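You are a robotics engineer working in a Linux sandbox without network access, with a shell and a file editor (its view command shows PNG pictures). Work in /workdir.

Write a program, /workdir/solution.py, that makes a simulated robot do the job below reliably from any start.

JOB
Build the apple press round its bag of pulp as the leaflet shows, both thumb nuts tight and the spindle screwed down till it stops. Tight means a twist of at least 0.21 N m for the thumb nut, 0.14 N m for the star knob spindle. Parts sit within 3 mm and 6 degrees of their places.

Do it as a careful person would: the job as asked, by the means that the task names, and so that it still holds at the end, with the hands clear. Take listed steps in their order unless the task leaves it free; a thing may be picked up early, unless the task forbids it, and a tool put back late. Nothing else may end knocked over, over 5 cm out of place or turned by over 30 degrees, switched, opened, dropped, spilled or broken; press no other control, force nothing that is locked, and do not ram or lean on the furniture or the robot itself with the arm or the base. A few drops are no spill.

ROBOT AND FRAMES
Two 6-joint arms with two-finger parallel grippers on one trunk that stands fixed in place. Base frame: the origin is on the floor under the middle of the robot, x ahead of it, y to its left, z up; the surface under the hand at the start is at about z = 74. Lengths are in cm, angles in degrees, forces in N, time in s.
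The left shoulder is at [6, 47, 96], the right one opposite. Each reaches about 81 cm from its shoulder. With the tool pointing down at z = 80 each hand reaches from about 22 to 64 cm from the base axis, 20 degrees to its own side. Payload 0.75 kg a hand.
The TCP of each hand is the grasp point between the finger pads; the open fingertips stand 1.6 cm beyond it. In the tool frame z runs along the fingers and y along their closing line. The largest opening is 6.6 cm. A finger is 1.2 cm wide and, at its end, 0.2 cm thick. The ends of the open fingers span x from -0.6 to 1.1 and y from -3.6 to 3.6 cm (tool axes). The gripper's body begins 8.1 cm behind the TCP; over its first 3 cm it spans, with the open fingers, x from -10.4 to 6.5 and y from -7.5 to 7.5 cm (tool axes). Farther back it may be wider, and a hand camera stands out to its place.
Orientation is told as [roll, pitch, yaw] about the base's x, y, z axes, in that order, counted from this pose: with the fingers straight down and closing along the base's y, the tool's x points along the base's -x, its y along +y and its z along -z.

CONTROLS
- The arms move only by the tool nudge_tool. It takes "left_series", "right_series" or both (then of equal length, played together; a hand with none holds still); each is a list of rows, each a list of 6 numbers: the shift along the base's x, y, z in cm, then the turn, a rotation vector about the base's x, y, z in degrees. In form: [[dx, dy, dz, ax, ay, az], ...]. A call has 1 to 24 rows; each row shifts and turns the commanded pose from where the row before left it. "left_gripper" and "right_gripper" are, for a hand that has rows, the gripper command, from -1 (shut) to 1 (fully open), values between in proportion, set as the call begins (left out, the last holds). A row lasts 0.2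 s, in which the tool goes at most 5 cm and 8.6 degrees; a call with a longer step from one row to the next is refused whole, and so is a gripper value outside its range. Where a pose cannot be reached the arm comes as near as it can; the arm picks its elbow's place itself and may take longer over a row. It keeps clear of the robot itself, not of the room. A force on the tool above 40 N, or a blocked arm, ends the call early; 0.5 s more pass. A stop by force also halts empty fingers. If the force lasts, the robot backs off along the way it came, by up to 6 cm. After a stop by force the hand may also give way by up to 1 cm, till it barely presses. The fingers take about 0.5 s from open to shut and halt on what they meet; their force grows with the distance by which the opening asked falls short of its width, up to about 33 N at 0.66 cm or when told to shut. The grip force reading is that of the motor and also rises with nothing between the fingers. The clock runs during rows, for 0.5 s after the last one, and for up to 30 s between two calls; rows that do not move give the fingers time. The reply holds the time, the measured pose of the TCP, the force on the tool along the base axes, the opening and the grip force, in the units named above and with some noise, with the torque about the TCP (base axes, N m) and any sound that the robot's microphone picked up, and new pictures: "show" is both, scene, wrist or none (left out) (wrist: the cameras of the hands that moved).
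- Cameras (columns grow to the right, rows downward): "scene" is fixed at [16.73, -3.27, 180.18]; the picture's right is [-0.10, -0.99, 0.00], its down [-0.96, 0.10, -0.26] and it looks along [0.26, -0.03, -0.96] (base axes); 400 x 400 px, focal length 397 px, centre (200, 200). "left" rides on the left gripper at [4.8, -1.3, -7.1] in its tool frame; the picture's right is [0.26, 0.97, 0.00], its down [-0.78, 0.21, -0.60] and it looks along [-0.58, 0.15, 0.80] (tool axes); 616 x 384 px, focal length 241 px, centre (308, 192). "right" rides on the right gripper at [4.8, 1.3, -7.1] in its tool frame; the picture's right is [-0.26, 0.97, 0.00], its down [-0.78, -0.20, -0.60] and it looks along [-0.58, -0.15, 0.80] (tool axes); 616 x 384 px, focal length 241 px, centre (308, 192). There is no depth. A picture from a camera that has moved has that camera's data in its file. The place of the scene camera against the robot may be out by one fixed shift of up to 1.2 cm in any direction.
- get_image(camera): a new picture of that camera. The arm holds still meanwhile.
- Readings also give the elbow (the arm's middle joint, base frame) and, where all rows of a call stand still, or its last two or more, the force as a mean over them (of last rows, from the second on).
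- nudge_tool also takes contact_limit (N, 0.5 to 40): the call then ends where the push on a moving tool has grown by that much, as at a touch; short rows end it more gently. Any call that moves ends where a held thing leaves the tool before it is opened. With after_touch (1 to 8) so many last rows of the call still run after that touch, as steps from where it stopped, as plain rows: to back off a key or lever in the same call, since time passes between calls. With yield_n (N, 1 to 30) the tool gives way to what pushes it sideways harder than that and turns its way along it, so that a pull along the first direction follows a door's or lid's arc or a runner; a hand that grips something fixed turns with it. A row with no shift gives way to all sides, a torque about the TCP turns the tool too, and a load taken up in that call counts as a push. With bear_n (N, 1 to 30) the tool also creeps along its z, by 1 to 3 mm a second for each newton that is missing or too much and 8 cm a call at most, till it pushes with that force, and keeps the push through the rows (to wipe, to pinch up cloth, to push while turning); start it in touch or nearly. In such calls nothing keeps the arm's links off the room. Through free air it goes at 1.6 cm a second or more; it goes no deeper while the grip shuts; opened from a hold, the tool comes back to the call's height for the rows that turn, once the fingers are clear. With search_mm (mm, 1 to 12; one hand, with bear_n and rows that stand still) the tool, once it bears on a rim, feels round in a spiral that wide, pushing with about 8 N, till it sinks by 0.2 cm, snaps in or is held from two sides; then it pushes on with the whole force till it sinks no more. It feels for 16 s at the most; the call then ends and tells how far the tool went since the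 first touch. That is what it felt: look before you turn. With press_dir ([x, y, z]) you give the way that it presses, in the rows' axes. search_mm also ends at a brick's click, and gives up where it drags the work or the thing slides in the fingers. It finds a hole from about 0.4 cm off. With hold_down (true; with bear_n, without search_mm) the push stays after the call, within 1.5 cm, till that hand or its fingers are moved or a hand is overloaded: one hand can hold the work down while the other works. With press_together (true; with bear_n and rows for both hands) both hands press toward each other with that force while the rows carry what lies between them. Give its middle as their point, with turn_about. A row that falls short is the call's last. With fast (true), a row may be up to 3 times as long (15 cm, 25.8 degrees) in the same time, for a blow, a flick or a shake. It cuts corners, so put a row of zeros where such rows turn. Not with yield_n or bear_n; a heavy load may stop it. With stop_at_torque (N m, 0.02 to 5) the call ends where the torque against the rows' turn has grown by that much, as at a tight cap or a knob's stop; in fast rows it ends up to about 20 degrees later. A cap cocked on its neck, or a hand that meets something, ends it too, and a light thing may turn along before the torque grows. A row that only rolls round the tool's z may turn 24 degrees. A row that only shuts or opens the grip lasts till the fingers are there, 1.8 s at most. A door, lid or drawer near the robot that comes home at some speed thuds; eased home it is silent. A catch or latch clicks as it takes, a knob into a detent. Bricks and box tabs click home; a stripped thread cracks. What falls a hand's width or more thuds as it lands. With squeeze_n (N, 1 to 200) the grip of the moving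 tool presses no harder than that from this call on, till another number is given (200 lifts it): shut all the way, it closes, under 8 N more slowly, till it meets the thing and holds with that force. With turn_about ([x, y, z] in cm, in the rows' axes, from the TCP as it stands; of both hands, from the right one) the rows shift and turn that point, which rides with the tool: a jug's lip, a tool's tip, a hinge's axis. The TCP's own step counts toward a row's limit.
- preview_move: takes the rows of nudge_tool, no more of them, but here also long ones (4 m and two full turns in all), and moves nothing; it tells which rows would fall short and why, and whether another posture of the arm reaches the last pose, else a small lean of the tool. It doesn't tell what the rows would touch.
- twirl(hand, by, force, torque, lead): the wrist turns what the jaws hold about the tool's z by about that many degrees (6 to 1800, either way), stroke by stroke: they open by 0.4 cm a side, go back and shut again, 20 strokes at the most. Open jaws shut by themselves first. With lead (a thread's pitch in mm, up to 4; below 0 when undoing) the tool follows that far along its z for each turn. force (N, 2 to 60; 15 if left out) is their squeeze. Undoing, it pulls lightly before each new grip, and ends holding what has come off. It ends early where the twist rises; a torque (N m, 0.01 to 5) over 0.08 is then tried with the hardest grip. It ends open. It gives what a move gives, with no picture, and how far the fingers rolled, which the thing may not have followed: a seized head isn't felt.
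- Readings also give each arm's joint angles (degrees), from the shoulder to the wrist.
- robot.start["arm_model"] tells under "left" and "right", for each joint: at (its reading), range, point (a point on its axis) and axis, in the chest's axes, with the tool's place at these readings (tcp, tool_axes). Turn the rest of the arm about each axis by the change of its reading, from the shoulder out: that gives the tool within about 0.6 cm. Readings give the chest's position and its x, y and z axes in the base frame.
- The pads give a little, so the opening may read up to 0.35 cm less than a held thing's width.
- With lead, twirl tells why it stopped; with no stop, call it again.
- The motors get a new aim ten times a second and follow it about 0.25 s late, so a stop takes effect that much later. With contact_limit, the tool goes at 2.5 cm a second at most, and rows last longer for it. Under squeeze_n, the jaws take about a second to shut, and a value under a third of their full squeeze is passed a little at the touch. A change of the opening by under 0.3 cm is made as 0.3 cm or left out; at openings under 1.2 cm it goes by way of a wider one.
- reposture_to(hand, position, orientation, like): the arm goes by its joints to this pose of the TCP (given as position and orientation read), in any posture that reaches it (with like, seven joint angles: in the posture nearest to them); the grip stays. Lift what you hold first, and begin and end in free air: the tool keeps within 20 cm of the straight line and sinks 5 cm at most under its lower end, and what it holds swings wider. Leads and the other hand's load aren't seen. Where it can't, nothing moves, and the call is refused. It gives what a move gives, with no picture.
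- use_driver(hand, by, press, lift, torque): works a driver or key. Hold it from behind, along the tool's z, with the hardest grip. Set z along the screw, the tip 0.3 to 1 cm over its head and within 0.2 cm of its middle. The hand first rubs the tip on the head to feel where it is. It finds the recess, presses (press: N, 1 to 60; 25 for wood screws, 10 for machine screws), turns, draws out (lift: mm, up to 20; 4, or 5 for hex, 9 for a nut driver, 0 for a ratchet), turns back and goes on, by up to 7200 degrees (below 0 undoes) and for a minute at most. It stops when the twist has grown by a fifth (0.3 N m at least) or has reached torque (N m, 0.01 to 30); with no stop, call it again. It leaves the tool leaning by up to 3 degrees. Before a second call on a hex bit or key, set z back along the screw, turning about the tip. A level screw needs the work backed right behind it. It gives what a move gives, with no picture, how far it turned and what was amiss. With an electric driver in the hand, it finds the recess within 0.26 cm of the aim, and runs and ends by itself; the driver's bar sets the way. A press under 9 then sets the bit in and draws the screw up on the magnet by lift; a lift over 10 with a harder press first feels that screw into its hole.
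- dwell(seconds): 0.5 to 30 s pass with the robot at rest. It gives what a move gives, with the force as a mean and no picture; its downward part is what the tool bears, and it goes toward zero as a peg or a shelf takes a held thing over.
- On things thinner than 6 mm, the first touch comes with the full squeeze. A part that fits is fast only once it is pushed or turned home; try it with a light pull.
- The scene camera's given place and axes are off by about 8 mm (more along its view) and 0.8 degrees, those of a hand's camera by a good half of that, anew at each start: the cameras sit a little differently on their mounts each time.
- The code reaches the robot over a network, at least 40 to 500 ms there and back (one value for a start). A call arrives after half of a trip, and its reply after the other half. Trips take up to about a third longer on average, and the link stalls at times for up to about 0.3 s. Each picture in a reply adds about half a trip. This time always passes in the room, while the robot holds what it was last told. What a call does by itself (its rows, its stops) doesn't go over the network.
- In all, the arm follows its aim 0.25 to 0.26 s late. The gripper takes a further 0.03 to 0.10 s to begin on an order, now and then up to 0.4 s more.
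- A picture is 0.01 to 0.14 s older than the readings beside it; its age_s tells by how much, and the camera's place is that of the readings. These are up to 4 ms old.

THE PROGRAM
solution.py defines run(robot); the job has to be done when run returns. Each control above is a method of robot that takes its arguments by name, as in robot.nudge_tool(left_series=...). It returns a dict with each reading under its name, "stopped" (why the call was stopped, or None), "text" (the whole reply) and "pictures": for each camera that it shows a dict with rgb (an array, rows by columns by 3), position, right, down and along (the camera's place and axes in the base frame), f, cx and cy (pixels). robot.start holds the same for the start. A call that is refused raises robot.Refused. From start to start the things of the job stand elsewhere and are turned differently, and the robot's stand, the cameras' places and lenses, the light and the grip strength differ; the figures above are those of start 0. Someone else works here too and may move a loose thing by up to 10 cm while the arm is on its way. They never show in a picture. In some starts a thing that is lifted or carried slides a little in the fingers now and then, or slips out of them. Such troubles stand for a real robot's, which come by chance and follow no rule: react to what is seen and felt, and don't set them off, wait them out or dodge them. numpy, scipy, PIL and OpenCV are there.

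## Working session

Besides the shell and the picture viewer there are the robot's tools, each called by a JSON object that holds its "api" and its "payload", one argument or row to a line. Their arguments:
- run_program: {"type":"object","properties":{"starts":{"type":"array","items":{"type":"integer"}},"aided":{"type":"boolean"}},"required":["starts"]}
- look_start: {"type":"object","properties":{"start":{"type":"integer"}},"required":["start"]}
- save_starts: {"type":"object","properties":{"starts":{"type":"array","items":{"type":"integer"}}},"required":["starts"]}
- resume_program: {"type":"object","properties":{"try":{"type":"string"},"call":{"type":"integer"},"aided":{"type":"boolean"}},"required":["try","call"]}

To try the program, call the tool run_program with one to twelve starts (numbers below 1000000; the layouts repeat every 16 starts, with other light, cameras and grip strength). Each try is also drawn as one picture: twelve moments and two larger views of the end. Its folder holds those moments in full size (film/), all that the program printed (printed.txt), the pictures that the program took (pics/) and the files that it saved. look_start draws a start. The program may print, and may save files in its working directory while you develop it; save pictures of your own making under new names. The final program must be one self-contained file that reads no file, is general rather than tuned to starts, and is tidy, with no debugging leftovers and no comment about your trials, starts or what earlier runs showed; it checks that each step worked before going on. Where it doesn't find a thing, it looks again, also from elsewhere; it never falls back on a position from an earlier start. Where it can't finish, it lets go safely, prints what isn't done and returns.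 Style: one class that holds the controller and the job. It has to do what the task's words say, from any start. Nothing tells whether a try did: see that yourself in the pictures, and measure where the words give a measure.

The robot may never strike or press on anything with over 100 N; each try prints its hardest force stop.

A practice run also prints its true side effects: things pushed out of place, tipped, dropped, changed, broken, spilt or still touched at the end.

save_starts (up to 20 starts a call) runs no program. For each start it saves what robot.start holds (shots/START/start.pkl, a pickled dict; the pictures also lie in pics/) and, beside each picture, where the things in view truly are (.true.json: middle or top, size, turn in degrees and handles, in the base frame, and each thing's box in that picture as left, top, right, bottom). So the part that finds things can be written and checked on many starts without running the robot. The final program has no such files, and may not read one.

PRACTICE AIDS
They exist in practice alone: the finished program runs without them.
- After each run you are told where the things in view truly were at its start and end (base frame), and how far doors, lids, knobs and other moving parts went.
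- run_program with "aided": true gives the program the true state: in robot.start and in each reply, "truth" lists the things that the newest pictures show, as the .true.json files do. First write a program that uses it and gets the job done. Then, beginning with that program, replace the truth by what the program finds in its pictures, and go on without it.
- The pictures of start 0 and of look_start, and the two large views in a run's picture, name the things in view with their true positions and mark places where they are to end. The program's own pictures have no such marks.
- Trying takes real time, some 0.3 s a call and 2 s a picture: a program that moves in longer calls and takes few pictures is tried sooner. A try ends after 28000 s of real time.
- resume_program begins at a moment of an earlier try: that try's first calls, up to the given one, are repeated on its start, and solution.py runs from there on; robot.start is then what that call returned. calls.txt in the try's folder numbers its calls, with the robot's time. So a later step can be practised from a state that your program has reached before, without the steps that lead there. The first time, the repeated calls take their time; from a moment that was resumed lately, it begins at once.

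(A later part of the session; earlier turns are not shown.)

```bash
cd /workdir; cat src/c_arm.py src/d_kit.py
```

```text
# ---------------------------------------------------------------- the arms

SIDE = {"left": -1, "right": 1}
OTHER = {"left": "right", "right": "left"}
OPEN = 6.6
TIP = np.array([0.25, 0.0, 1.55])
JOINT_LOW = np.array([-40, -70, 24, -160, 12, -166])
JOINT_HIGH = np.array([110, 66, 160, 160, 120, 166])
FRICTION = np.array([0.23, 0.72, 0.45, 0.15, 0.12, 0.3])
FINGER_CORNERS = np.array([
    [-0.239, -0.018, 1.509], [0.743, 0.0, 1.552], [0.089, 0.193, -0.249], [1.741, 0.618, -3.797],
    [0.942, 0.579, -4.281], [-2.4, 0.588, -4.574], [1.659, 2.112, -2.962], [0.677, 0.196, 1.649],
    [-1.19, 0.534, -3.901]])
FINGER = [slab(-4.2, (-2.3, 1.85, 0.58, 2.6), 1.6, (-0.23, 0.75, 0.0, 0.2), step=0),
          slab(-8.0, (-2.5, 3.3, 0.5, 2.6), -5.0, step=0),
          slab(-5.0, (-2.55, 3.0, 0.6, 2.6), -3.9, (-2.2, 1.8, 0.6, 2.5), step=0)]
PALM = [slab(-11.0, (-3.7, 3.3, -7.5, 7.5), -7.6, step=0),
        slab(-14.3, (-11.2, -3.7, -2.2, 2.2), -9.3, step=0),
        slab(-15.0, (-3.7, 2.5, -2.4, 2.4), -11.0, step=0)]
TRUNK = [slab(60, (-30, 18.8, -62, 62), 84.5, step=0)] + [
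    box(13, 13, 84, 101, 6, 47 * side, step=0) for side in (-1, 1)]
LINK_RADIUS = 4.2


def shoulder(hand):
    return shift(6, -47 * SIDE[hand], 96)


def chain(hand, joints):
    """Poses of the elbow and the tool, from the shoulder, at these six joint readings."""
    q, side = np.moveaxis(np.asarray(joints, float), -1, 0), SIDE[hand]
    elbow = spin(Z, side * q[0]) @ spin(Y, q[1]) @ shift(6, 0, 30) @ spin(Y, q[2] - 90)
    wrist = elbow @ shift(30) @ spin(X, side * q[3]) @ spin(Y, q[4]) @ spin(X, side * q[5])
    return elbow, wrist @ shift(20) @ spin(Y, 90)


def unchain(hand, tool):
    """The joint readings for tool poses given from the shoulder; NaN where out of reach."""
    wrist, upper, bend = tool[..., :3, 3] - 20 * tool[..., :3, 2], np.hypot(30, 6), np.arctan2(6, 30)
    with np.errstate(invalid="ignore"):
        knee = np.arccos(((wrist ** 2).sum(-1) - upper ** 2 - 900) / (60 * upper))
    rise = np.arctan2(np.hypot(wrist[..., 0], wrist[..., 1]), wrist[..., 2])
    q0, q1, q2 = np.degrees([np.arctan2(wrist[..., 1], wrist[..., 0]), rise - bend - np.arctan2(
        30 * np.sin(knee), upper + 30 * np.cos(knee)), knee + bend])
    w = spin(Y, 90 - q1 - q2) @ spin(Z, -q0) @ tool @ spin(Y, -90)
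    q3, q4, q5 = np.degrees([np.arctan2(w[..., 1, 0], -w[..., 2, 0]),
                             np.arccos(w[..., 0, 0].clip(-1, 1)),
                             np.arctan2(w[..., 0, 1], w[..., 0, 2])])
    side = SIDE[hand]
    return np.stack([side * q0, q1, q2, side * q3, q4, side * q5], -1)


def slack(joints):
    """How many degrees the joints stay inside their working range (-99: out of reach)."""
    room = np.minimum(joints - JOINT_LOW, JOINT_HIGH - joints).min(-1)
    return np.nan_to_num(room, nan=-99.0)


def sag(joints):
    """Command minus reading, in the middle of each joint's friction band."""
    lean = np.radians(np.asarray(joints)[..., 1:2] + 10)
    return (-0.75 - 1.05 * np.sin(lean)) * np.eye(6)[1] + (0, 0, -0.35, 0, 0, 0)


def camera_mount(hand):
    side = SIDE[hand]
    return shift(4.8, 1.265 * side, -7.08) @ spin(Z, 14.8 * side) @ spin(Y, -36.64) @ spin(Z, 90)


def mirrored(shape, width):
    """Both fingers at this opening, from the shape of one."""
    one = placed(shape, shift(y=width / 2))
    return one + placed(one, np.diag([1.0, -1, 1, 1]))


def finger_edges(width):
    pairs = (0, 1), (0, 5), (7, 6), (1, 3), (2, 4), (2, 8)
    return mirrored([wires([FINGER_CORNERS[list(pair)] for pair in pairs], 0.25)], width)


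def camera_body(hand):
    return [box(2.3, 2.2, -9.6, -7.0, 5.45, 1.3 * SIDE[hand], step=0)]


def link(start, end):
    """A stretch of the arm between two points."""
    pose, way = shift(*start), unit(end - start)
    across = unit(np.cross(way, (0.3, 0.5, 0.8)))
    pose[:3, :3] = np.c_[across, np.cross(way, across), way]
    return placed([drum(LINK_RADIUS, -1.5, norm(end - start) + 1.5, step=0)], pose)


# ---------------------------------------------------------------- the kit

TABLE_HEIGHT = 74.0
BOARD_TOP = 0.85
WOOD = np.array([0.09, 0.32, 0.31])
BOARD = (-18.0, 14.0, -39.0, 39.0)
TABLE = (-22.0, 60.0, -80.0, 75.0)
POST_Y, POST_SHOULDER, ROD_TOP = 9.8, 11.68, 18.5
SOCKET_RIM, SOCKET_FLOOR = 4.7, 3.5
SOCKETS = [spin(Z, 90 + 36 * k) @ shift(5.3) for k in range(10)]
SOCKET_ORDER = (7, 8, 6, 9, 5, 0, 4, 1, 3, 2)
HOLDERS = [shift(x, y) for x in (8.5, 0, -8.5) for y in (34, 28.2, 22.4, 16.6) if x >= 0 or y > 25]
HOLDER_RIM = 2.27
CUP = shift(1.9, -34.5)
CLEARINGS = [(-14, 5), (-14, -5), (-13, 14), (-11, -15), (-4, 19), (-10, -23), (2, -19), (-13.5, 26), (-10, -32)]
UPRIGHT = spin(Z, np.arange(0, 360, 10.0))


def holds(width, yaws, tilts, heights, depth, price=0.0, x=0.0, y=0.0):
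    """Ways to hold a part: the fingertips reach `depth` beyond the point (x, y, height)."""
    yaw, tilt, height = grid(yaws, tilts, heights).T
    poses = shift(x, y, height) @ pointing(yaw, tilt) @ shift(-TIP[X], 0, depth - TIP[Z])
    return [Rec(pose=pose, width=width, price=price + (lean / 45) ** 2)
            for pose, lean in zip(poses, tilt)]


def kind(name, shape, turns, ways, lies, spot, tint, usual):
    """A sort of part.

    `turns` leave it looking the same. `lies` are the tilts, headings and heights that it may rest
    at. `spot` is the height and the radii of the patch that shows its `tint`: its colour against
    the board's, and the spread of that. `usual` is the share of its edges that pictures show.
    """
    points, rests = skin(shape, 0.45), []
    for tilt, headings, height in lies:
        pose = spin(Y, tilt) @ shift(z=-spot[0])
        rests += list(spin(Z, list(headings)) @ shift(z=height - moved(pose, points)[:, Z].min()) @ pose)
    body = points[(abs(points[:, Z] - spot[0]) < spot[2] + 0.6) & (norm(points[:, :2], axis=1) >= spot[1])]
    return Rec(name=name, shape=shape, skin=points, turns=turns, holds=ways, rests=np.array(rests),
               middle=shift(z=points[:, Z].max() / 2), core=shift(z=spot[0]), radii=spot[1:],
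               body=body[::len(body) // 200 + 1] * (0.9, 0.9, 1), tint=np.array(tint), usual=usual)


def either_way_up(turns, length):
    return np.vstack([turns, shift(z=length) @ spin(X, 180) @ turns])


STANDING = (0, [0], 0)
STAVE = kind(
    "stave", [box(0.98, 2.37, 0, 8.5, step=0.3)], either_way_up(UPRIGHT[::18], 8.5),
    holds(0.98, [90], span(60, 6), [7.5], 0.7) + holds(2.37, [0], span(78, 6), [7.5], 0.6, 0.3)
    + holds(2.37, [0], span(60, 6), [7.95], 0.4, 0.8)
    + holds(2.56, [-22.5, 22.5], span(54, 6), [7.5], 0.5, 1.5)
    + holds(2.56, [-22.5, 22.5], span(54, 6), [7.95], 0.4, 2.0),
    [(0, range(0, 180, 15), 0), (90, range(0, 180, 6), 0)], (4.25, 0, 2.5),
    [(0.4, 0.3, 0.28), (0.35, 0.06, 0.08)], 0.8)
HOOP = kind(
    "hoop", [drum(6.43, 1.4, 1.8, bore=4.66, ends=[1]), rim(6.48, 0), drum(6.48, 0, 1.7, bore=6.1, step=0)],
    UPRIGHT, holds(1.82, [0], span(36, 6), [1.2], 0.6, y=5.57) + holds(1.82, [0], span(36, 6), [1.2], 0.6, y=-5.57),
    [STANDING], (0.9, 4.8, 6.4), [(0.3, 0.03, 0.0), (0.6, 0.05, 0.05)], 0.7)
BAG = kind(
    "bag", lathe([(3.7, 0), (4.2, 0.7), (4.2, 4.9), (3.3, 5.6), (1.0, 6.0)])
    + [drum(0.95, 6.0, 8.05, top=1.285, ends=[1])], UPRIGHT, holds(2.35, [0], span(66, 6), [7.2], 0.6),
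    [STANDING, (11, range(0, 360, 90), 0), (90, range(0, 360, 20), 0)], (3.0, 0, 3.8),
    [(0.25, 0.15, 0.3), (0.35, 0.05, 0.08)], 0.66)
PLATE = kind(
    "plate", [drum(4.28, 0, 1.48), drum(1.99, 1.48, 3.87, ends=[1])], UPRIGHT,
    holds(4.0, [0], span(42, 6), [3.1], 0.7),
    [STANDING], (1.0, 2.5, 4.0), [(0.4, 0.26, 0.28), (0.3, 0.05, 0.07)], 0.73)
SLEEVE = kind(
    "sleeve", [drum(0.87, 0, 3.59, bore=0.42, step=0.25)], either_way_up(UPRIGHT, 3.59),
    holds(1.76, [0], span(78, 6), [2.3], 0.45),
    [STANDING, (90, range(0, 180, 12), 0)], (1.8, 0, 0.7), [(-0.85, 0.05, 0.0), (0.35, 0.08, 0.08)], 0.8)
BEAM = kind(
    "beam", [box(3.18, 22.58, 0, 1.58)] + [
        rim(r, 1.58, y, 0.25) for y, r in ((-POST_Y, 0.43), (0, 0.62), (POST_Y, 0.43))],
    UPRIGHT[::18], holds(3.2, [90], span(42, 6), [0.9], 0.55),
    [(0, range(0, 180, 3), 0), (0, span(30, 3), 1.25)], (0.8, 0, 11), [(-0.05, 0.76, 0.05), (0.4, 0.2, 0.1)], 0.82)
NUT = kind(
    "nut", [drum(1.455, 0.62, 1.7, bore=0.37, step=0.25), drum(0.79, 0, 0.62, ends=[0], step=0.25)],
    UPRIGHT, holds(2.9, [0], span(78, 6), [1.15], 0.5),
    [STANDING, (180, [0], 0)] + [(tilt, range(0, 360, 20), 0) for tilt in (25, 50, 70, 90)], (1.1, 0, 1.1),
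    [(-0.25, 0.27, 0.9), (0.6, 0.15, 0.3)], 0.78)
SPINDLE = kind(
    "spindle", [drum(0.45, 0, 5.02, ends=[0], step=0.25), drum(1.06, 5.02, 5.92, ends=[0]), drum(2.2, 5.92, 7.38)],
    UPRIGHT, holds(4.9, [0], span(78, 6), [6.65], 0.6) + holds(0.9, [0], (-110, -90, 90, 110), [3.6], 0.5),
    [(180, [0], 0)] + [(tilt, range(0, 360, 8), 0) for tilt in (90, 75)], (6.5, 0, 1.4),
    [(-0.55, 0.05, 0.0), (0.4, 0.09, 0.09)], 0.62)
NUT_THREAD = Rec(seat=16.87, pitch=0.125, squeeze=25, twist=0.3)
SPINDLE_THREAD = Rec(seat=13.2, pitch=0.4, squeeze=10, twist=0.22)
LEAFLET = [(0, -21, 0.3), (0, 21, 0.3), (14.2, 21, 26.4), (14.2, -21, 26.4)]


def on_board(points):
    return ((points[..., :2] > BOARD[::2]) & (points[..., :2] < BOARD[1::2])).all(-1)


def new_part(kind, pose=None):
    """A part; `sure` tells that its pose is beyond doubt."""
    return Rec(kind=kind, pose=pose, sure=False, looks=0)


def place(pose, entry=0.0, drops=(0.0,), within=0.45, thread=None):
    """Where a part rests, how high above that it meets its seat, and from where it may be let go."""
    return Rec(pose=pose, entry=entry, rise=entry + 1.0, drops=np.array(drops), within=within, thread=thread)


def socket_place(k):
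    return place(SOCKETS[k] @ shift(z=SOCKET_FLOOR), SOCKET_RIM - SOCKET_FLOOR, (0, 0.4, 0.7))


def sits(part, where):
    """Whether a part is in this place."""
    turn = six_of(inv(where.pose @ part.kind.turns) @ part.pose)[:, 3:] * (1, 1, 0.4)
    miss = ((part.pose - where.pose) @ part.kind.middle)[:3, 3]
    if where.thread:
        miss[Z] -= np.clip(miss[Z], where.thread.seat - where.pose[Z, 3], 0)
    return norm(miss) < where.within and norm(turn, axis=1).min() < 5.5


def fixtures():
    """The table, the parts board with its holders, and the base of the press."""
    x0, x1, y0, y1 = BOARD
    corners = [(x0, y0, BOARD_TOP), (x1, y0, BOARD_TOP), (x1, y1, BOARD_TOP), (x0, y1, BOARD_TOP)]
    shape = [slab(-4, TABLE, 0, step=0), slab(-1, BOARD, BOARD_TOP, step=0),
             wires(zip(corners, corners[1:] + corners[:1]), 1.5),
             box(14.4, 23.5, 0, 2.0, step=0), box(4, 2.2, 3.0, 4.4, x=-8, step=0),
             drum(7.47, 1.5, 3.3, step=0), drum(7.47, 3.3, 4.37, bore=7.15, step=0),
             rim(7.47, 4.37, step=0.7)]
    for side in (-1, 1):
        shape.append(wires([((-5.2, 11.77 * side, 2.0), (5.2, 11.77 * side, 2.0)),
                            ((7.2 * side, -9.7, 2.0), (7.2 * side, 9.7, 2.0))], 0.8))
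        post = [drum(1.3, 2.0, 4.0, top=0.9, step=0), drum(0.885, 4.0, POST_SHOULDER, ends=[1]),
                drum(0.378, POST_SHOULDER, ROD_TOP - 0.1, ends=[])]
        shape += placed(post, shift(y=POST_Y * side))
    for socket in SOCKETS:
        shape += placed([box(1.6, 3.0, 3.0, SOCKET_RIM, step=0)], socket)
    for holder in HOLDERS:
        shape += placed([box(1.72, 3.17, BOARD_TOP, HOLDER_RIM, step=0.8)], holder)
    shape += placed([drum(1.6, BOARD_TOP, 3.8, bore=0.7, ends=[1])], CUP)
    shape += [box(0.56, 0.56, BOARD_TOP, 2.1, -8.8, y, step=0) for y in (16.7, 22.5)]
    shape += [box(5.6, 1.4, BOARD_TOP, 2.1, 10.5, y, step=0) for y in (-19.5, -32.5)]
    cloths = [box(26, 28, 0, 10, 32, 57, step=0), box(24, 28, 0, 7, 34, -59, step=0)]
    return shape + cloths
```

```bash
cd /workdir; cat src/e_ctl.py
```

```text
# ---------------------------------------------------------------- controller and job

FINGER_SKIN = skin(FINGER[:1], 0.45), skin(FINGER[1:], 1.0)
HAND_CORNERS = np.vstack([solid.corners for solid in FINGER[:1] + PALM + camera_body("left")])
BACK_OFF, SPARE, LET_GO, HALT_PRICE = 3.5, 1.1, 0.6, 2.0
ARM_GAP = 2.5
DETOURS = (0, 4), (0, 8), (3, 7), (0, 13), (5, 12), (10, 4), (10, 16), (18, 12), (16, 24), (30, 0)
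MISS_WEIGHTS = np.array([1, 1, 0.3, 0.07, 0.07, 0.07])
RELUCTANCE = np.array([0.08, 0.12, 0.09, 0.03, 0.03, 0.02])
SIGHT = unit(np.array([-0.27, 0.0, 1.0]))
CALIBRATION_DOUBT = np.array([1.5, 1.5, 1.5, 4, 4, 4] + [3] * 3 + [2] * 3 + [0.15] * 3 + [0.3] * 3)
WIDE_DOUBT = [1.5] * 3 + [3] * 3
SURVEY = [(0, -4, 0, 20), (0, 0, 45, 35), (-2, 0, -45, 5), (-12, 0, 10, -5), (6, 8, -10, 40),
          (-12, 18, 0, -10), (8, 20, -30, 10), (14, 30, 0, 25), (2, 32, 40, -10),
          (-14, 38, 0, -10), (4, 45, -20, 5), (0, 12, 70, 45)]
FIX_NOISE = np.diag(np.square([0.02] * 3 + [0.04] * 3))
CELL, CELL_GRID, PROBE = 0.4, (116, 290), 1.0
CELLS = grid(-21.6 + CELL * np.arange(CELL_GRID[0]), -58 + CELL * np.arange(CELL_GRID[1]), [PROBE])
CELLS[:, Z] += BOARD_TOP * on_board(CELLS)


class PressBuilder:
    def __init__(self, robot):
        self.robot = robot
        self.base = EYE
        self.fixed = fixtures()
        self.parts = [new_part(STAVE, holder @ shift(z=BOARD_TOP)) for holder in HOLDERS]
        self.arms = {hand: Rec(
            aim=None, trim=np.zeros(6), calibration=np.zeros(18), fixes=[],
            mount=camera_mount(hand), held=None, grip=None, gauge=0.0,
            palm=skin(PALM + camera_body(hand), 1.1)) for hand in SIDE}
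        self.note_reply(robot.start)
        for arm in self.arms.values():
            arm.aim = arm.joints + sag(arm.joints)

    # -- readings and the arms' model

    def note_reply(self, reply):
        for hand, arm in self.arms.items():
            pose = shift(*reply[f"{hand}_position"])
            turn = Rotation.from_euler("xyz", reply[f"{hand}_orientation"], degrees=True)
            pose[:3, :3] = turn.as_matrix()
            arm.joints = unchain(hand, inv(shoulder(hand)) @ pose @ spin(Y, 180))
            arm.width = reply[f"{hand}_grip_width"]
            arm.force = np.array(reply[f"{hand}_contact_force"])
            arm.torque = np.array(reply[f"{hand}_ft_torque"])
        return reply

    def call(self, control, **arguments):
        return self.note_reply(getattr(self.robot, control)(**arguments))

    def ends(self, hand, calibration=None):
        """The calibrated shoulder pose, joint offsets and tool offset."""
        c = self.arms[hand].calibration if calibration is None else calibration
        return self.base @ shoulder(hand) @ motion(c[6:12]), c[:6], motion(c[12:])

    def tool(self, hand, joints=None, calibration=None):
        """Where the tool truly is at these joint readings (by default, the newest)."""
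        root, offsets, flange = self.ends(hand, calibration)
        joints = self.arms[hand].joints if joints is None else joints
        return root @ chain(hand, joints + offsets)[1] @ flange

    def joints_for(self, hand, tool):
        root, offsets, flange = self.ends(hand)
        return unchain(hand, inv(root) @ tool @ inv(flange)) - offsets

    def spine(self, hand, joints):
        """The elbow, the wrist and the back of the gripper."""
        root, offsets, _ = self.ends(hand)
        elbow, tool = [root @ pose for pose in chain(hand, joints + offsets)]
        return np.concatenate([elbow[..., None, :3, 3],
                               moved(tool, np.array([[0, 0, -20.0], [0, 0, -17.0]]))], -2)

    def body(self, hand, joints=None, width=None):
        """The arm and its gripper as a shape."""
        arm = self.arms[hand]
        joints = arm.joints if joints is None else joints
        elbow, wrist, back = self.spine(hand, joints)
        gripper = mirrored(FINGER, arm.width if width is None else width) + PALM + camera_body(hand)
        return placed(gripper, self.tool(hand, joints)) + link(elbow, wrist) + link(wrist, back)

    # -- what stands where

    def pose_of(self, part):
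        for hand, arm in self.arms.items():
            if arm.held is part:
                return self.tool(hand) @ arm.grip
        return part.pose

    def things(self, *leave_out):
        """The fixtures and every part whose place is known."""
        shape = list(self.fixed)
        for part in self.parts:
            if part.pose is not None and not any(part is other for other in leave_out):
                shape += placed(part.kind.shape, self.pose_of(part))
        return shape

    def clearance(self, hand, joints, obstacles, width=None, load=None, cap=2.0):
        """The least gap from the arm, and the points `load` that it carries, to the obstacles."""
        arm, joints = self.arms[hand], np.reshape(joints, (-1, 6))
        sets = [(arm.palm, 0.6)] + ([] if load is None else [(load, 0.0)])
        for points, pad in zip(FINGER_SKIN, (0.0, 0.4)):
            one = points + (0, (arm.width if width is None else width) / 2, 0)
            sets.append((np.vstack([one, one * (1, -1, 1)]), pad))
        local = np.vstack([points for points, _ in sets])
        pads = np.concatenate([np.full(len(points), pad) for points, pad in sets])
        gaps = distance(obstacles, moved(self.tool(hand, joints), local).reshape(-1, 3), cap + 0.6)
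        elbow, wrist, back = np.moveaxis(self.spine(hand, joints), 1, 0)
        axis = np.stack([back] + [wrist + (elbow - wrist) * k / 12 for k in range(13)], 1)
        links = distance(obstacles, axis.reshape(-1, 3), cap + LINK_RADIUS) - LINK_RADIUS
        return np.minimum((gaps.reshape(len(joints), -1) - pads).min(1),
                          links.reshape(len(joints), -1).min(1))

    def load_of(self, hand):
        arm = self.arms[hand]
        return None if arm.held is None else moved(arm.grip, arm.held.kind.skin)

    # -- moving

    def send(self, hand, aims, **options):
        """Runs the arm through these joint commands."""
        arm = self.arms[hand]
        poses = chain(hand, np.vstack([arm.aim, aims]))[1]
        rows = []
        before = arm.joints  #dbg
        for row in step_between(poses[:-1], poses[1:]):
            count = int(max(norm(row[:3]) / 4.5, norm(row[3:]) / 8)) + 1
            rows += [(row / count).tolist()] * count
        for first in range(0, len(rows), 24):
            reply = self.call("nudge_tool", **{f"{hand}_series": rows[first:first + 24]}, **options)
            if reply["stopped"] or any("out of reach" in key for key in reply):
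                arm.aim = arm.joints + sag(arm.joints) + arm.trim
                if options and "torque" in str(reply["stopped"]):
                    return reply["stopped"]
                raise RuntimeError(f"the {hand} arm stopped short: {reply['stopped']}")
        rec("send", hand, arm.aim, np.array(aims), before, arm.joints, arm.trim, reply["clock"], arm.held is not None, arm.force)  #dbg
        arm.aim = np.array(aims[-1])

    def follow(self, hand, path, **options):
        """Runs the arm on from path[0] through these readings, making up for sag and friction."""
        arm, way = self.arms[hand], np.diff(path, axis=0)
        idle = abs(way).max(0) < 0.12 * abs(way).max()
        push = np.clip(np.where(idle, (path[-1] - arm.joints) / 0.1, way / 0.02), -1, 1)
        return self.send(hand, path[1:] + sag(path[1:]) + arm.trim + FRICTION * push, **options)

    def sync(self, hand):
        """Sets the commanded pose to a known one. The hand has to be in free air."""
        arm = self.arms[hand]
        aim = np.clip(arm.joints, JOINT_LOW, JOINT_HIGH) + sag(arm.joints)
        pose = shoulder(hand) @ chain(hand, aim)[1] @ spin(Y, 180)
        angles = Rotation.from_matrix(pose[:3, :3]).as_euler("xyz", degrees=True)
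        try:
            self.call("reposture_to", hand=hand, position=pose[:3, 3].tolist(),
                      orientation=angles.tolist(), like=np.insert(aim, 2, 0).tolist())
        except self.robot.Refused:
            return
        arm.aim, arm.trim = aim, np.zeros(6)

    def sweep(self, hand, start, end, step):
        """Joint readings from start to end, so that no point of the hand moves more than `step`."""
        lengths = abs(end - start) * (1.2, 1.2, 0.8, 0.4, 0.45, 0.2)
        count = int(norm(lengths) / step) + 1
        return start + (end - start) * np.arange(1, count + 1)[:, None] / count

    def route(self, hand, goal, margin=1.2):
        """Way points to these joint readings that keep clear of everything, or None."""
        arm = self.arms[hand]
        things, other, load = self.things(arm.held), self.body(OTHER[hand]), self.load_of(hand)

        def gaps(joints):
            return np.array([self.clearance(hand, joints, things, load=load, cap=margin),
                             self.clearance(hand, joints, other, load=load, cap=margin + ARM_GAP) - ARM_GAP])

        ends = np.array([arm.joints, goal])
        tools, at_ends = self.tool(hand, ends), gaps(ends).clip(None, margin) - 0.15
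        if at_ends[1, 1] < 0:
            return None

        def clear(start, end):
            path = self.sweep(hand, start, end, 1.5)
            away = cdist(self.tool(hand, path)[:, :3, 3], tools[:, :3, 3])
            need = np.minimum((at_ends[:, None] + 0.15 * away).min(2), margin - 0.1)
            return all((gaps(path[k::3]) >= need[:, k::3]).all() for k in range(min(3, len(path))))

        ways, chance = [[[end]] for end in ends], np.random.default_rng(0)
        if clear(*ends):
            return [goal]
        for turn in range(2 * len(DETOURS) + 160):
            own, far = ways[turn % 2], ways[1 - turn % 2]
            usual = turn < 2 * len(DETOURS)
            way = own[0 if usual else chance.integers(len(own))]
            tool = self.tool(hand, way[-1])
            back = unit((self.ends(hand)[0] - tool)[:3, 3] * (1, 1, 0))
            draw, rise = DETOURS[turn // 2] if usual else chance.uniform(0, 2.5 * len(way), 2)
            step = back * draw + (0, 0, rise) + (not usual) * chance.normal(0, (4, 4, 0))
            joints = self.joints_for(hand, shift(*step) @ tool) if draw < 30 else self.rest(hand)
            if slack(joints) > -3 and clear(way[-1], joints):
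                own.append(way + [joints])
                for end in far if usual else far[-3:]:
                    if clear(joints, end[-1]):
                        return (own[-1] + end[::-1])[::-1 if turn % 2 else 1][1:]
        return None

    def make_way(self, hand, goal):
        """Way points to these joint readings, or None. The other arm gives way if it has to."""
        other, stops = OTHER[hand], self.route(hand, goal)
        if stops is None and norm(self.arms[other].joints - self.rest(other)) > 5:
            self.run_through(other, self.route(other, self.rest(other)) or [])
            stops = self.route(hand, goal)
        return stops

    def travel(self, hand, goal):
        """Takes the arm through free air to these joint readings."""
        stops = self.make_way(hand, goal)
        if stops is None:
            raise RuntimeError(f"there is no free way for the {hand} arm")
        self.run_through(hand, stops)
        self.sync(hand)

    def run_through(self, hand, stops):
        arm = self.arms[hand]
        for stop in stops:
            count = len(self.sweep(hand, arm.joints, stop, 4.0 if arm.held is None else 2.5)) + 2
            eased = (1 - np.cos(np.linspace(0, np.pi, count + 1)))[:, None] / 2
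            self.follow(hand, arm.joints + (stop - arm.joints) * eased)

    def rest(self, hand):
        return np.array([12.0, -25, 112, 0, 80, 0])

    def set_opening(self, hand, width, **options):
        command = np.interp(width, (0, 1.01, 2.11, 3.31, 4.99, OPEN), (-1, -0.7, -0.35, 0, 0.5, 1))
        self.call("nudge_tool", **{f"{hand}_series": [[0.0] * 6], f"{hand}_gripper": float(command)},
                  **options)

    # -- looking

    def picture(self, camera):
        return view_of(self.robot.get_image(camera=camera)["pictures"][camera])

    def snap(self, hand):
        """A picture from a hand's camera, posed by the arm's readings."""
        view = self.picture(hand)
        view.hand, view.width = hand, self.arms[hand].width
        view.joints = unchain(hand, inv(shoulder(hand)) @ view.pose @ inv(camera_mount(hand)))
        self.arms[hand].joints = view.joints
        view.other = self.arms[OTHER[hand]].joints, self.arms[OTHER[hand]].width
        return self.posed(view)

    def posed(self, view, change=EYE):
        tool = inv(change) @ self.tool(view.hand, view.joints)
        view.pose = tool @ self.arms[view.hand].mount
        view.robot = placed(mirrored(FINGER, view.width), tool) + self.body(
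            OTHER[view.hand], *view.other)
        return view

    def fix(self, view, doubt, start=EYE, reaches=(2, 1.5, 1, 1)):
        """Places a camera by the edges of the fixtures."""
        others = placed(self.things()[len(self.fixed):], start)
        fit = align(placed(self.fixed, start), view.pose, [view], others, doubt, reaches)
        fit.change = fit.change @ start
        return fit

    def learn(self, view, fit, doubt):
        """Adds a camera fix to the arm's calibration."""
        firm = fit.firmness + 1e-3 * np.eye(6)
        rest = np.linalg.solve(firm, fit.six / np.square(doubt)).clip(-0.5, 0.5)
        tool = inv(fit.change) @ view.pose @ inv(motion(rest))
        weight = np.linalg.cholesky(inv(inv(firm) + FIX_NOISE)).T
        self.arms[view.hand].fixes.append((view.joints, tool, weight))

    def calibrate(self, hand, rounds):
        """Fits joint offsets and the poses of shoulder and tool to the camera fixes."""
        arm = self.arms[hand]
        joints, cameras, weights = [np.array(column) for column in zip(*arm.fixes)]

        def misses(calibration):
            six = six_of(inv(cameras) @ self.tool(hand, joints, calibration) @ arm.mount)
            return (weights @ six[..., None])[..., 0]

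        for _ in range(rounds):
            miss = misses(arm.calibration)
            trust = 1 / np.sqrt(1 + (miss ** 2).mean(1, keepdims=True) / 4)
            rates = np.array([((misses(arm.calibration + 0.01 * way) - miss) * trust).ravel() / 0.01
                              for way in np.eye(18)])
            prior = 1 / CALIBRATION_DOUBT ** 2
            arm.calibration = arm.calibration - np.linalg.solve(
                rates @ rates.T + np.diag(prior),
                rates @ (miss * trust).ravel() + prior * arm.calibration)

    def settle(self, views, learning=False):
        """Places the views' cameras as exactly as the fixtures in them allow."""
        doubt = [0.08] * 3 + [0.12] * 3
        for view in views:
            fit = self.fix(view, doubt)
            if learning: log("  fix", view.hand, round(fit.share, 2), fit.count, fit.six)  #dbg
            if fit.share > 0.4 and fit.count > 60:
                if learning:
                    self.learn(view, fit, doubt)
                self.posed(view, fit.change)
                if learning:
                    self.calibrate(view.hand, 1)
        return views

    def look(self, *hands):
        return self.settle([self.snap(hand) for hand in hands], learning=True)

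    def sight_poses(self, hand, target, headings, tilts, ranges):
        """Tool poses from which the camera has the target in the free part of its picture."""
        heading, tilt, away = grid(headings, tilts, ranges).T
        to_target = np.asarray(target) - self.ends(hand)[0][:3, 3]
        poses = pointing(heading + np.degrees(np.arctan2(to_target[1], to_target[0])), tilt)
        reach = self.arms[hand].mount[:3, 3] + away[:, None] * SIGHT
        poses[:, :3, 3] = target - (poses[:, :3, :3] @ reach[..., None])[..., 0]
        return poses, np.c_[heading, tilt, away]

    def find_press(self):
        """Sets the press frame roughly, from the scene camera."""
        marks = self.fixed
        for _ in range(3):
            view = self.picture("scene")
            view.robot = self.body("left") + self.body("right")
            poses = search(marks, [shift(48, 0, TABLE_HEIGHT) @ spin(Z, a) for a in span(20, 2)],
                           grid(span(16, 0.4), span(24, 0.4), [0]), [view], [], 2, 4, 300)
            fits = [align(placed(marks, pose), pose, [view], [], [2] * 6) for pose in poses]
            fit, pose = max(zip(fits, poses), key=lambda pair: pair[0].share)
            if fit.share > 0.55:
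                x, y, _, _, _, yaw = six_of(fit.change @ pose)
                self.base = inv(shift(x, y, TABLE_HEIGHT) @ spin(Z, yaw))
                self.fixed += placed(TRUNK, self.base)
                return
        raise RuntimeError("the press is not to be seen")

    def fit_mount(self, hand, views):
        """Finds how the camera sits on the gripper, from the fingers in its pictures."""
        mount = camera_mount(hand)
        own = [Rec(**{**vars(view), "pose": mount, "robot": [], "maps": {}}) for view in views]
        edges = finger_edges(views[0].width)
        starts = search(edges, [EYE], grid(*[span(1.3, 0.1)] * 3), own[:4], [], 2, 2, 60)
        fits = [align(placed(edges, start), mount, own, [], [0.5] * 3 + [0.1] * 3, (5, 4, 3, 2, 1, 1))
                for start in starts]
        fit, start = max(zip(fits, starts), key=lambda pair: pair[0].share)
        self.arms[hand].mount = inv(fit.change @ start) @ mount

    def wide_fix(self, view):
        """Places a camera whose pose is only roughly known."""
        fit = self.fix(view, WIDE_DOUBT, reaches=(4, 3, 2, 1.5, 1, 1))
        if fit.share < 0.7:
            frame = view.pose
            starts = search(self.fixed, frame @ spin(Z, span(10, 2)) @ inv(frame),
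                            grid(span(6, 0.2), span(6, 0.2), span(1.5, 1.5)) @ frame[:3, :3].T,
                            [view], [], 2, 4)
            fits = [self.fix(view, WIDE_DOUBT, start, (6, 4, 3, 2, 1.5, 1, 1)) for start in starts]
            fit = max(fits + [fit], key=lambda one: one.share)
        return fit

    def survey_views(self, hand, spots):
        """Pictures of these spots, each given with a heading and a tilt for the hand."""
        views = []
        for x, y, heading, tilt in spots:
            poses, how = self.sight_poses(hand, (x, y, 0), heading + span(30, 15), tilt + span(30, 5),
                                          (26, 30, 34))
            joints = self.joints_for(hand, poses)
            front = moved(poses, PALM[1].corners)[..., X].max(1)
            good = (slack(joints) > 5) & (poses[:, Z, 3] > 22) & (front < 15)
            cost = norm((how - (heading, tilt, 26)) * (0.4, 1, 2), axis=1) + 1e3 * ~good
            for k in np.argsort(cost)[:8]:
                if good[k] and self.route(hand, joints[k], 2.0):
                    self.travel(hand, joints[k])
                    views.append(self.snap(hand))
                    break
        self.travel(hand, self.rest(hand))
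        return views

    def first_calibration(self, hand, views):
        """Calibrates an arm from scratch, trusting the best fixes first. Tells whether that worked."""
        arm = self.arms[hand]
        arm.calibration = np.zeros(18)
        self.fit_mount(hand, views)
        for spread in 0.03, 0.1, 0.3:
            fits = [self.wide_fix(self.posed(view)) for view in views]
            shares = np.array([fit.share * (fit.count > 150) for fit in fits])
            arm.fixes = []
            for k in np.flatnonzero(shares >= max(shares.max() - spread, min(0.55, shares.max()))):
                self.learn(views[k], fits[k], WIDE_DOUBT)
            self.calibrate(hand, 4)
            log("calibration", hand, shares, len(arm.fixes))  #dbg
        return (shares > 0.58).sum() >= 6

    def survey(self):
        """Calibrates both arms on the fixtures. Returns the pictures, which cover the table."""
        views = []
        for hand, side in SIDE.items():
            for turn in 0, 12, -12:
                own = self.survey_views(hand, [(x, -side * y, side * heading + turn, tilt)
                                               for x, y, heading, tilt in SURVEY])
                if self.first_calibration(hand, own):
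                    break
                self.arms[hand].calibration = np.zeros(18)
            else:
                raise LookupError(f"the {hand} camera doesn't make out the press")
            views += own
        return [self.posed(view) for view in views]

    def wake(self):
        """Opens the hands and draws them up and back to their resting places."""
        for hand, arm in self.arms.items():
            self.set_opening(hand, OPEN)
            high = shift(z=8) @ self.tool(hand)
            if self.tool(hand)[Z, 3] < TABLE_HEIGHT + 30 and slack(self.joints_for(hand, high)) > 0:
                self.run_through(hand, [self.joints_for(hand, high)])
            self.run_through(hand, [self.rest(hand)])
            self.sync(hand)
```

```bash
cd /workdir; cat src/f_find.py src/g_fine.py
```

```text
    # -- finding the parts

    def lay_out(self, view, things):
        """Adds to a view the colours just over the table, of the ground there and of the light."""
        eye = view.pose[:3, 3]
        hits = CELLS + (CELLS - eye) * (PROBE / (eye[Z] - CELLS[:, Z:]))
        view.seen = (norm(CELLS - eye, axis=1) < 48) & (hits[:, X] > TABLE[0])
        view.seen[view.seen] = in_sight(view, hits[view.seen], things)
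        view.colour = tint_at(view, CELLS.reshape(*CELL_GRID, 3)).reshape(-1, 3)
        view.ground = WOOD * ~on_board(hits)[:, None]
        light = view.colour - view.ground
        usual = np.median(light[view.seen], 0) if view.seen.any() else 0
        levels = ((light - usual) * 100 * view.seen[:, None] + 128).clip(0, 255).astype(np.uint8)
        view.light = usual - 1.28 + cv2.medianBlur(levels.reshape(*CELL_GRID, 3), 45).reshape(-1, 3) / 100

    def seeds(self, kind, views, others):
        """The free places on the table whose colour is most like that of this sort of part."""
        votes = sum(view.seen * likeness(kind, view.colour - view.light, view.ground) for view in views)
        looks = sum(view.seen for view in views)
        radius = norm(grid(span(12, CELL), span(12, CELL)), axis=1).reshape(61, 61)
        patch = ((radius >= kind.radii[0]) & (radius <= kind.radii[1])).astype(float)
        score, weight = [cv2.filter2D((one / (looks + 0.3)).reshape(CELL_GRID), -1, patch / patch.sum(),
                                      borderType=cv2.BORDER_CONSTANT).ravel() for one in (votes, looks)]
        score *= (distance(others, CELLS, 1) > 0.7) / (0.3 + 0.7 * weight)
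        least = max(0.4 * score.max(), 0.1 * min(1, 3 / kind.radii[1]))
        while score.max() > least:
            best = score.argmax()
            score[norm(CELLS - CELLS[best], axis=1) < 2.4] = 0
            yield CELLS[best] - (0, 0, PROBE)

    def fit_near(self, kind, spot, views, others):
        """The best fit of a sort of part that rests in any of its ways near a spot."""
        core, reach = spot + (0, 0, PROBE), 1.2 + 0.2 * kind.radii[1]
        points = core + grid(*[(-1, 1)] * 2, (0, 1))
        worth = [in_sight(view, points, others).mean() / norm(view.pose[:3, 3] - core) for view in views]
        views = [views[k] for k in np.argsort(worth)[:-6:-1] if worth[k] > 0]
        level = np.append(on_board(spot + grid(*[(-2, 2)] * 2, [0])) * BOARD_TOP - spot[Z], 0)
        shifts = grid(span(reach, reach / 9), span(reach, reach / 9), np.unique(level.round(1)))
        fits, cell = [], norm(CELLS - core, axis=1).argmin()
        for start in search(kind.shape, shift(*spot) @ kind.rests, shifts, views, others, 1,
                            3 + len(kind.rests) // 12, 60):
            fit = align(placed(kind.shape, start), start @ kind.core, views, others, [0.3] * 3 + [6] * 3,
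                        (3, 2, 1.5, 1, 1))
            fit.pose, fit.views = fit.change @ start, views
            body = moved(fit.pose, kind.body)
            fit.tints = np.vstack([np.zeros((1, 3))] + [
                tint_at(view, body[None])[0, in_sight(view, body, others)] - view.light[cell] for view in views])
            fit.colour = likeness(kind, fit.tints, WOOD * ~on_board(spot)).mean()
            gap = distance(others, moved(fit.pose, kind.skin), 1.5).min()
            fit.worth = 0.79 * fit.share / kind.usual + 0.3 * (fit.colour - max(gap - 0.3, -gap - 0.8, 0))
            fits.append(fit)
        return max(fits, key=lambda fit: fit.worth)

    def identify(self, part, views):
        """Seeks a part in these views, and notes its pose and whether that is beyond doubt."""
        kind, others, best = part.kind, self.things(part), None
        for view in views:
            self.lay_out(view, others[2:])
        spots = list(islice(self.seeds(kind, views, others[2:]), 20 if kind.radii[1] < 3 else 8))
        if part.pose is not None:
            spots.insert(0, np.append((part.pose @ kind.core)[:2, 3], moved(part.pose, kind.skin)[:, Z].min()))
        for spot in spots:
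            fit = self.fit_near(kind, spot, views, others)
            if best is None or fit.worth > best.worth:
                best = fit
            if best.worth > 0.92:
                break
        found = best is not None and best.worth > 0.78
        part.pose = best.pose if found else part.pose
        part.sure = found and best.worth > 0.92 - 0.015 * part.looks and len(best.views) > 1
        if best: log("identify", kind.name, found, part.sure, "w %.2f s %.2f c %.2f" % (best.worth, best.share, best.colour), best.count, len(best.views), (best.pose @ kind.middle)[:3, 3], best.pose[:3, 2])  #dbg
        if best: show(self, best.views[:2], part, best.pose); part.fit = Rec(**{**vars(best), "views": None})  #dbg

    def next_view(self, part, spots, need, earlier):
        """A picture from a new place, which shows as many as may be of the spots that need it."""
        things, chance, offers = self.things(part), np.random.default_rng(len(earlier)), []
        eyes = np.array([view.pose[:3, 3] for view in earlier] + [(0, 0, 1e3)])

        def gain(eye, seen):
            return seen * np.minimum(1, (20 / norm(spots - eye, axis=1)) ** 2) * (
                1 - np.exp(-(norm(eyes - eye, axis=1).min() / 13) ** 2))

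        for hand, arm in self.arms.items():
            for target in spots[chance.choice(len(spots), 4, p=need ** 2 / (need ** 2).sum())]:
                tools = self.sight_poses(hand, target, span(80, 20), np.arange(-30, 60, 12), (19, 27))[0]
                for tool, joints in zip(tools, self.joints_for(hand, tools)):
                    if arm.held is None and slack(joints) > 4 and tool[Z, 3] > 11:
                        eye = (tool @ arm.mount)[:3, 3]
                        seen = angle_between(spots - eye, tool[:3, :3] @ SIGHT) < 32
                        offers.append(Rec(hand=hand, joints=joints, eye=eye, seen=seen,
                                          gain=gain(eye, seen) @ need))
        offers = sorted(offers, key=lambda offer: -offer.gain)[:60]
        for offer in offers:
            offer.seen[offer.seen] = ~hidden(things, offer.eye, spots[offer.seen])
            offer.gain = gain(offer.eye, offer.seen) @ need
        for offer in sorted(offers, key=lambda offer: -offer.gain):
            if self.clearance(offer.hand, offer.joints, self.things(), cap=3.5)[0] > 3 and self.make_way(
                    offer.hand, offer.joints):
                self.travel(offer.hand, offer.joints)
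                view = self.look(offer.hand)[0]
                need *= 1 - 0.7 * gain(offer.eye, in_sight(view, spots, things))
                return view
        raise RuntimeError("there is no place left to look from")

    def seek(self, part):
        """Looks for a part from new places: round where it was last seen, then all over the table."""
        spots, views = CELLS.reshape(*CELL_GRID, 3)[::4, ::4].reshape(-1, 3), []
        need, known = np.full(len(spots), 0.004), None
        for part.looks in range(1, 9):
            if part.pose is not known:
                known = part.pose
                away = norm(spots[:, :2] - (known @ part.kind.middle)[:2, 3], axis=1)
                need += np.exp(-(away / 3) ** 2) + 0.15 * np.exp(-(away / 11) ** 2)
            for _ in range(2):
                views.append(self.next_view(part, spots, need, views))
            self.identify(part, views)
            if part.sure:
                return
        raise LookupError(f"the {part.kind.name} is nowhere to be seen")

    def take_stock(self, views):
        """Finds the leaflet and the parts in the pictures of the whole table."""
        views = self.settle(views)
        self.find_leaflet(views)
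        for stave in self.parts:
            near = sorted(views, key=lambda view: norm((view.pose - stave.pose)[:3, 3]))[:8]
            fit = self.match(stave, near, stave.pose, [0.1, 0.1, 0.02, 1, 1, 1], [EYE], np.zeros((1, 3)))
            stave.sure = fit.share > 0.7 * STAVE.usual
            log("stave", round(fit.share, 2), fit.count)  #dbg
        for kind in BEAM, PLATE, BAG, HOOP, SPINDLE, SLEEVE, SLEEVE, NUT, NUT:
            self.parts.append(new_part(kind))
            self.identify(self.parts[-1], views)

    def find_leaflet(self, views):
        """Adds the leaflet's easel to the things to keep clear of; if unsure, with ample room."""
        edges, others = [wires(zip(LEAFLET, LEAFLET[1:] + LEAFLET[:1]), 1.0)], self.things()
        points = grid([20, 33], [-18, 18], [3, 22])
        views = sorted(views, key=lambda view: -in_sight(view, points, others).sum())[:8]
        starts = search(edges, shift(21) @ spin(Z, span(30, 1.5)), grid(span(6, 0.3), span(18, 0.4), [0]),
                        views, others, 2, 3, 60)
        fits = [align(placed(edges, start), start, views, others, [1, 1, 0.1, 0.3, 0.3, 2],
                      (5, 4, 3, 2, 1, 1)) for start in starts]
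        fit, start = max(zip(fits, starts), key=lambda pair: pair[0].share)
        log("leaflet", six_of(fit.change @ start), round(fit.share, 2))  #dbg
        pose, half = (fit.change @ start, 21.3) if fit.share > 0.5 else (shift(15.5), 36)
        self.fixed += placed([slab(0, (-0.5, 19, -half, half), 27, (14, 16, -half, half), step=0)], pose)

    # -- fine moves

    def correction(self, hand, tool, point):
        """The miss at a point of the tool, and a small change of the joints that takes it away."""
        now = self.arms[hand].joints
        joints = now + np.vstack([np.zeros(6), np.eye(6)])
        misses = step_between(self.tool(hand, joints) @ shift(*point), tool @ shift(*point))
        rates = (misses[0] - misses[1:]) * MISS_WEIGHTS
        home = np.nan_to_num(self.joints_for(hand, tool) - now) * RELUCTANCE ** 2 / 3
        change = np.linalg.solve(rates @ rates.T + np.diag(RELUCTANCE ** 2),
                                 rates @ (misses[0] * MISS_WEIGHTS) + home)
        return misses[0], change, norm(rates, axis=1) * abs(change)

    def steer(self, hand, tool, point=TIP, within=0.08, tries=4):
        """Brings a point of the tool to where this pose puts it. Returns the remaining miss."""
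        arm = self.arms[hand]
        miss, change, effect = self.correction(hand, tool, point)
        for _ in range(tries):
            if norm(miss * MISS_WEIGHTS) < within:
                break
            goal, active = arm.joints + change, effect >= min(0.3 * within, effect.max())
            self.send(hand, [goal + sag(goal) + arm.trim + active * FRICTION * np.sign(change)])
            miss, change, effect = self.correction(hand, tool, point)
            arm.trim = arm.trim + 0.4 * active * (goal - arm.joints).clip(-0.5, 0.5)
            rec("steer", hand, _, miss)  #dbg
        return miss[:3]

    def line(self, hand, start, end, step=0.7):
        """Joint readings along the straight way between two tool poses."""
        way = step_between(start, end)
        count = int(max(norm(way[:3]) / step, norm(way[3:]) / (6 * step))) + 1
        return self.joints_for(hand, stepped(start, way * np.linspace(0, 1, count + 1)[:, None]))

    def glide(self, hand, end, step=0.7, start=None, point=TIP):
        """Moves the tool straight to a pose. Returns by how much a point of it falls short."""
        path = self.line(hand, self.tool(hand) if start is None else start, end, step)
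        if slack(path).min() < -6:
            raise RuntimeError(f"the {hand} arm doesn't reach")
        self.follow(hand, path)
        return ((end - self.tool(hand)) @ shift(*point))[:3, 3]

    # -- choosing a hold

    def reach_cost(self, hand, tools, rises):
        """How awkward these tool poses are, also when drawn back and when lifted."""
        joints = self.joints_for(hand, np.array(
            [tools, tools @ shift(z=-BACK_OFF), shift(z=rises) @ tools]))
        room = slack(joints).min(0)
        low = moved(tools, HAND_CORNERS)[..., Z].min(-1)
        roll = abs(joints[0][..., [3, 5]]).sum(-1)
        stretch = (60 - joints[[0, 2]][..., 2].min(0)).clip(0, None)
        cost = 8 / (2 + room.clip(0, None)) + np.nan_to_num((roll / 200) ** 2 + stretch ** 2 / 200)
        return np.where((room > 1) & (low > 0.1), cost, np.inf)

    def room_cost(self, hand, tool, width, rise, obstacles):
        """How close the hand comes to other things at this pose, on the way there and above it."""
        poses = [tool @ shift(z=-back) for back in (0, BACK_OFF / 3, BACK_OFF)]
        poses += [shift(z=up) @ tool for up in np.arange(rise, 0, -1.5)]
        gap = self.clearance(hand, self.joints_for(hand, np.array(poses)), obstacles,
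                             min(width, OPEN), cap=0.8).min()
        return np.inf if gap < 0.1 else 4 * max(0.8 - gap, 0) ** 2

    def plan(self, part, source, target):
        """The best way for one hand to take a part from one place to another, or None.

        Without a source, the part is in a hand already and keeps its hold.
        """
        kind, obstacles, best, ends = part.kind, self.things(part), None, []
        hands = [hand for hand, arm in self.arms.items() if source or arm.held is part]
        ways = kind.holds if source else [
            Rec(pose=inv(self.arms[hands[0]].grip), width=self.arms[hands[0]].gauge + 0.1, price=0)]
        grips = np.array([hold.pose for hold in ways])[:, None]
        prices = np.array([hold.price for hold in ways])
        for one, spare in ((source, SPARE), (target, LET_GO))[source is None:]:
            drops = np.repeat(one.drops if one is target else [0], len(kind.turns))
            poses = one.pose @ np.resize(kind.turns, (len(drops), 4, 4))
            ends.append(Rec(poses=poses, drops=drops, rises=one.rise - drops, spare=spare,
                            tools=shift(z=drops) @ poses @ grips))
        for hand in hands:
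            for end in ends:
                end.costs = self.reach_cost(hand, end.tools, end.rises) + end.drops
                end.checked = np.zeros(end.costs.shape, bool)
            for impatience in np.arange(0, 3, 0.003):
                costs = [end.costs + impatience * ~end.checked for end in ends]
                totals = prices + sum(cost.min(1) for cost in costs)
                k = totals.argmin()
                if totals[k] >= (np.inf if best is None else best.cost):
                    break
                choice = [cost[k].argmin() for cost in costs]
                fresh = [(end, j) for end, j in zip(ends, choice) if not end.checked[k, j]]
                if not fresh:
                    best = Rec(hand=hand, hold=ways[k], cost=totals[k], target=target,
                               start=ends[0].poses[choice[0]], goal=ends[-1].poses[choice[-1]],
                               drop=ends[-1].drops[choice[-1]])
                for end, j in fresh[-1:]:
                    end.checked[k, j] = True
                    end.costs[k, j] += self.room_cost(
                        hand, end.tools[k, j], ways[k].width + end.spare, end.rises[j], obstacles)
        return best

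    def source_of(self, part):
        """The place where a part is, with the lift that gets it clear; None if it is in a hand."""
        if any(arm.held is part for arm in self.arms.values()):
            return None
        others, points = self.things(part), moved(part.pose, part.kind.skin)
        for entry in np.arange(0, 9.5, 0.3):
            if distance(others, points + (0, 0, entry + 0.5), 1).min() > 0.35:
                break
        return place(part.pose, entry)

    def halts(self, part):
        """Free places where a part can be set down to be taken anew."""
        kind, things = part.kind, self.things(part)
        lying = shift(3, 0, 2.4) @ spin(Y, -90) if kind is SPINDLE else EYE
        places = [place(shift(x, y, BOARD_TOP) @ lying) for x, y in CLEARINGS]
        if kind is SPINDLE:
            places.insert(0, place(CUP @ shift(z=BOARD_TOP), 2.95))
        if kind is STAVE:
            places = [socket_place(k) for k in SOCKET_ORDER[:-5:-1]] + [
                place(holder @ shift(z=BOARD_TOP), HOLDER_RIM - BOARD_TOP) for holder in HOLDERS[::-1]]

        def free(one):
            others, room = (things[len(self.fixed):], 0.3) if one.entry else (things[2:], 1.5)
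            return distance(others, moved(one.pose, kind.skin), 2).min() > room

        return list(islice(filter(free, places), 5))

    def first_leg(self, part, target):
        """The plan to start with: straight to the target, or to a halt for a new hold."""
        source = self.source_of(part)
        best = self.plan(part, source, target)
        halts = [halt for halt in self.halts(part) if source is None or not sits(part, halt)]
        for halt in halts:
            if best is not None and best.cost < 2 * HALT_PRICE:
                break
            last = self.plan(part, halt, target)
            first = last and self.plan(part, source, halt)
            if first and (best is None or first.cost + last.cost + HALT_PRICE < best.cost):
                first.cost += last.cost + HALT_PRICE
                best = first
        for halt in halts:
            best = best or self.plan(part, source, halt)
        if best is None:
            raise RuntimeError(f"neither hand can take the {part.kind.name} to its place")
        return best
```

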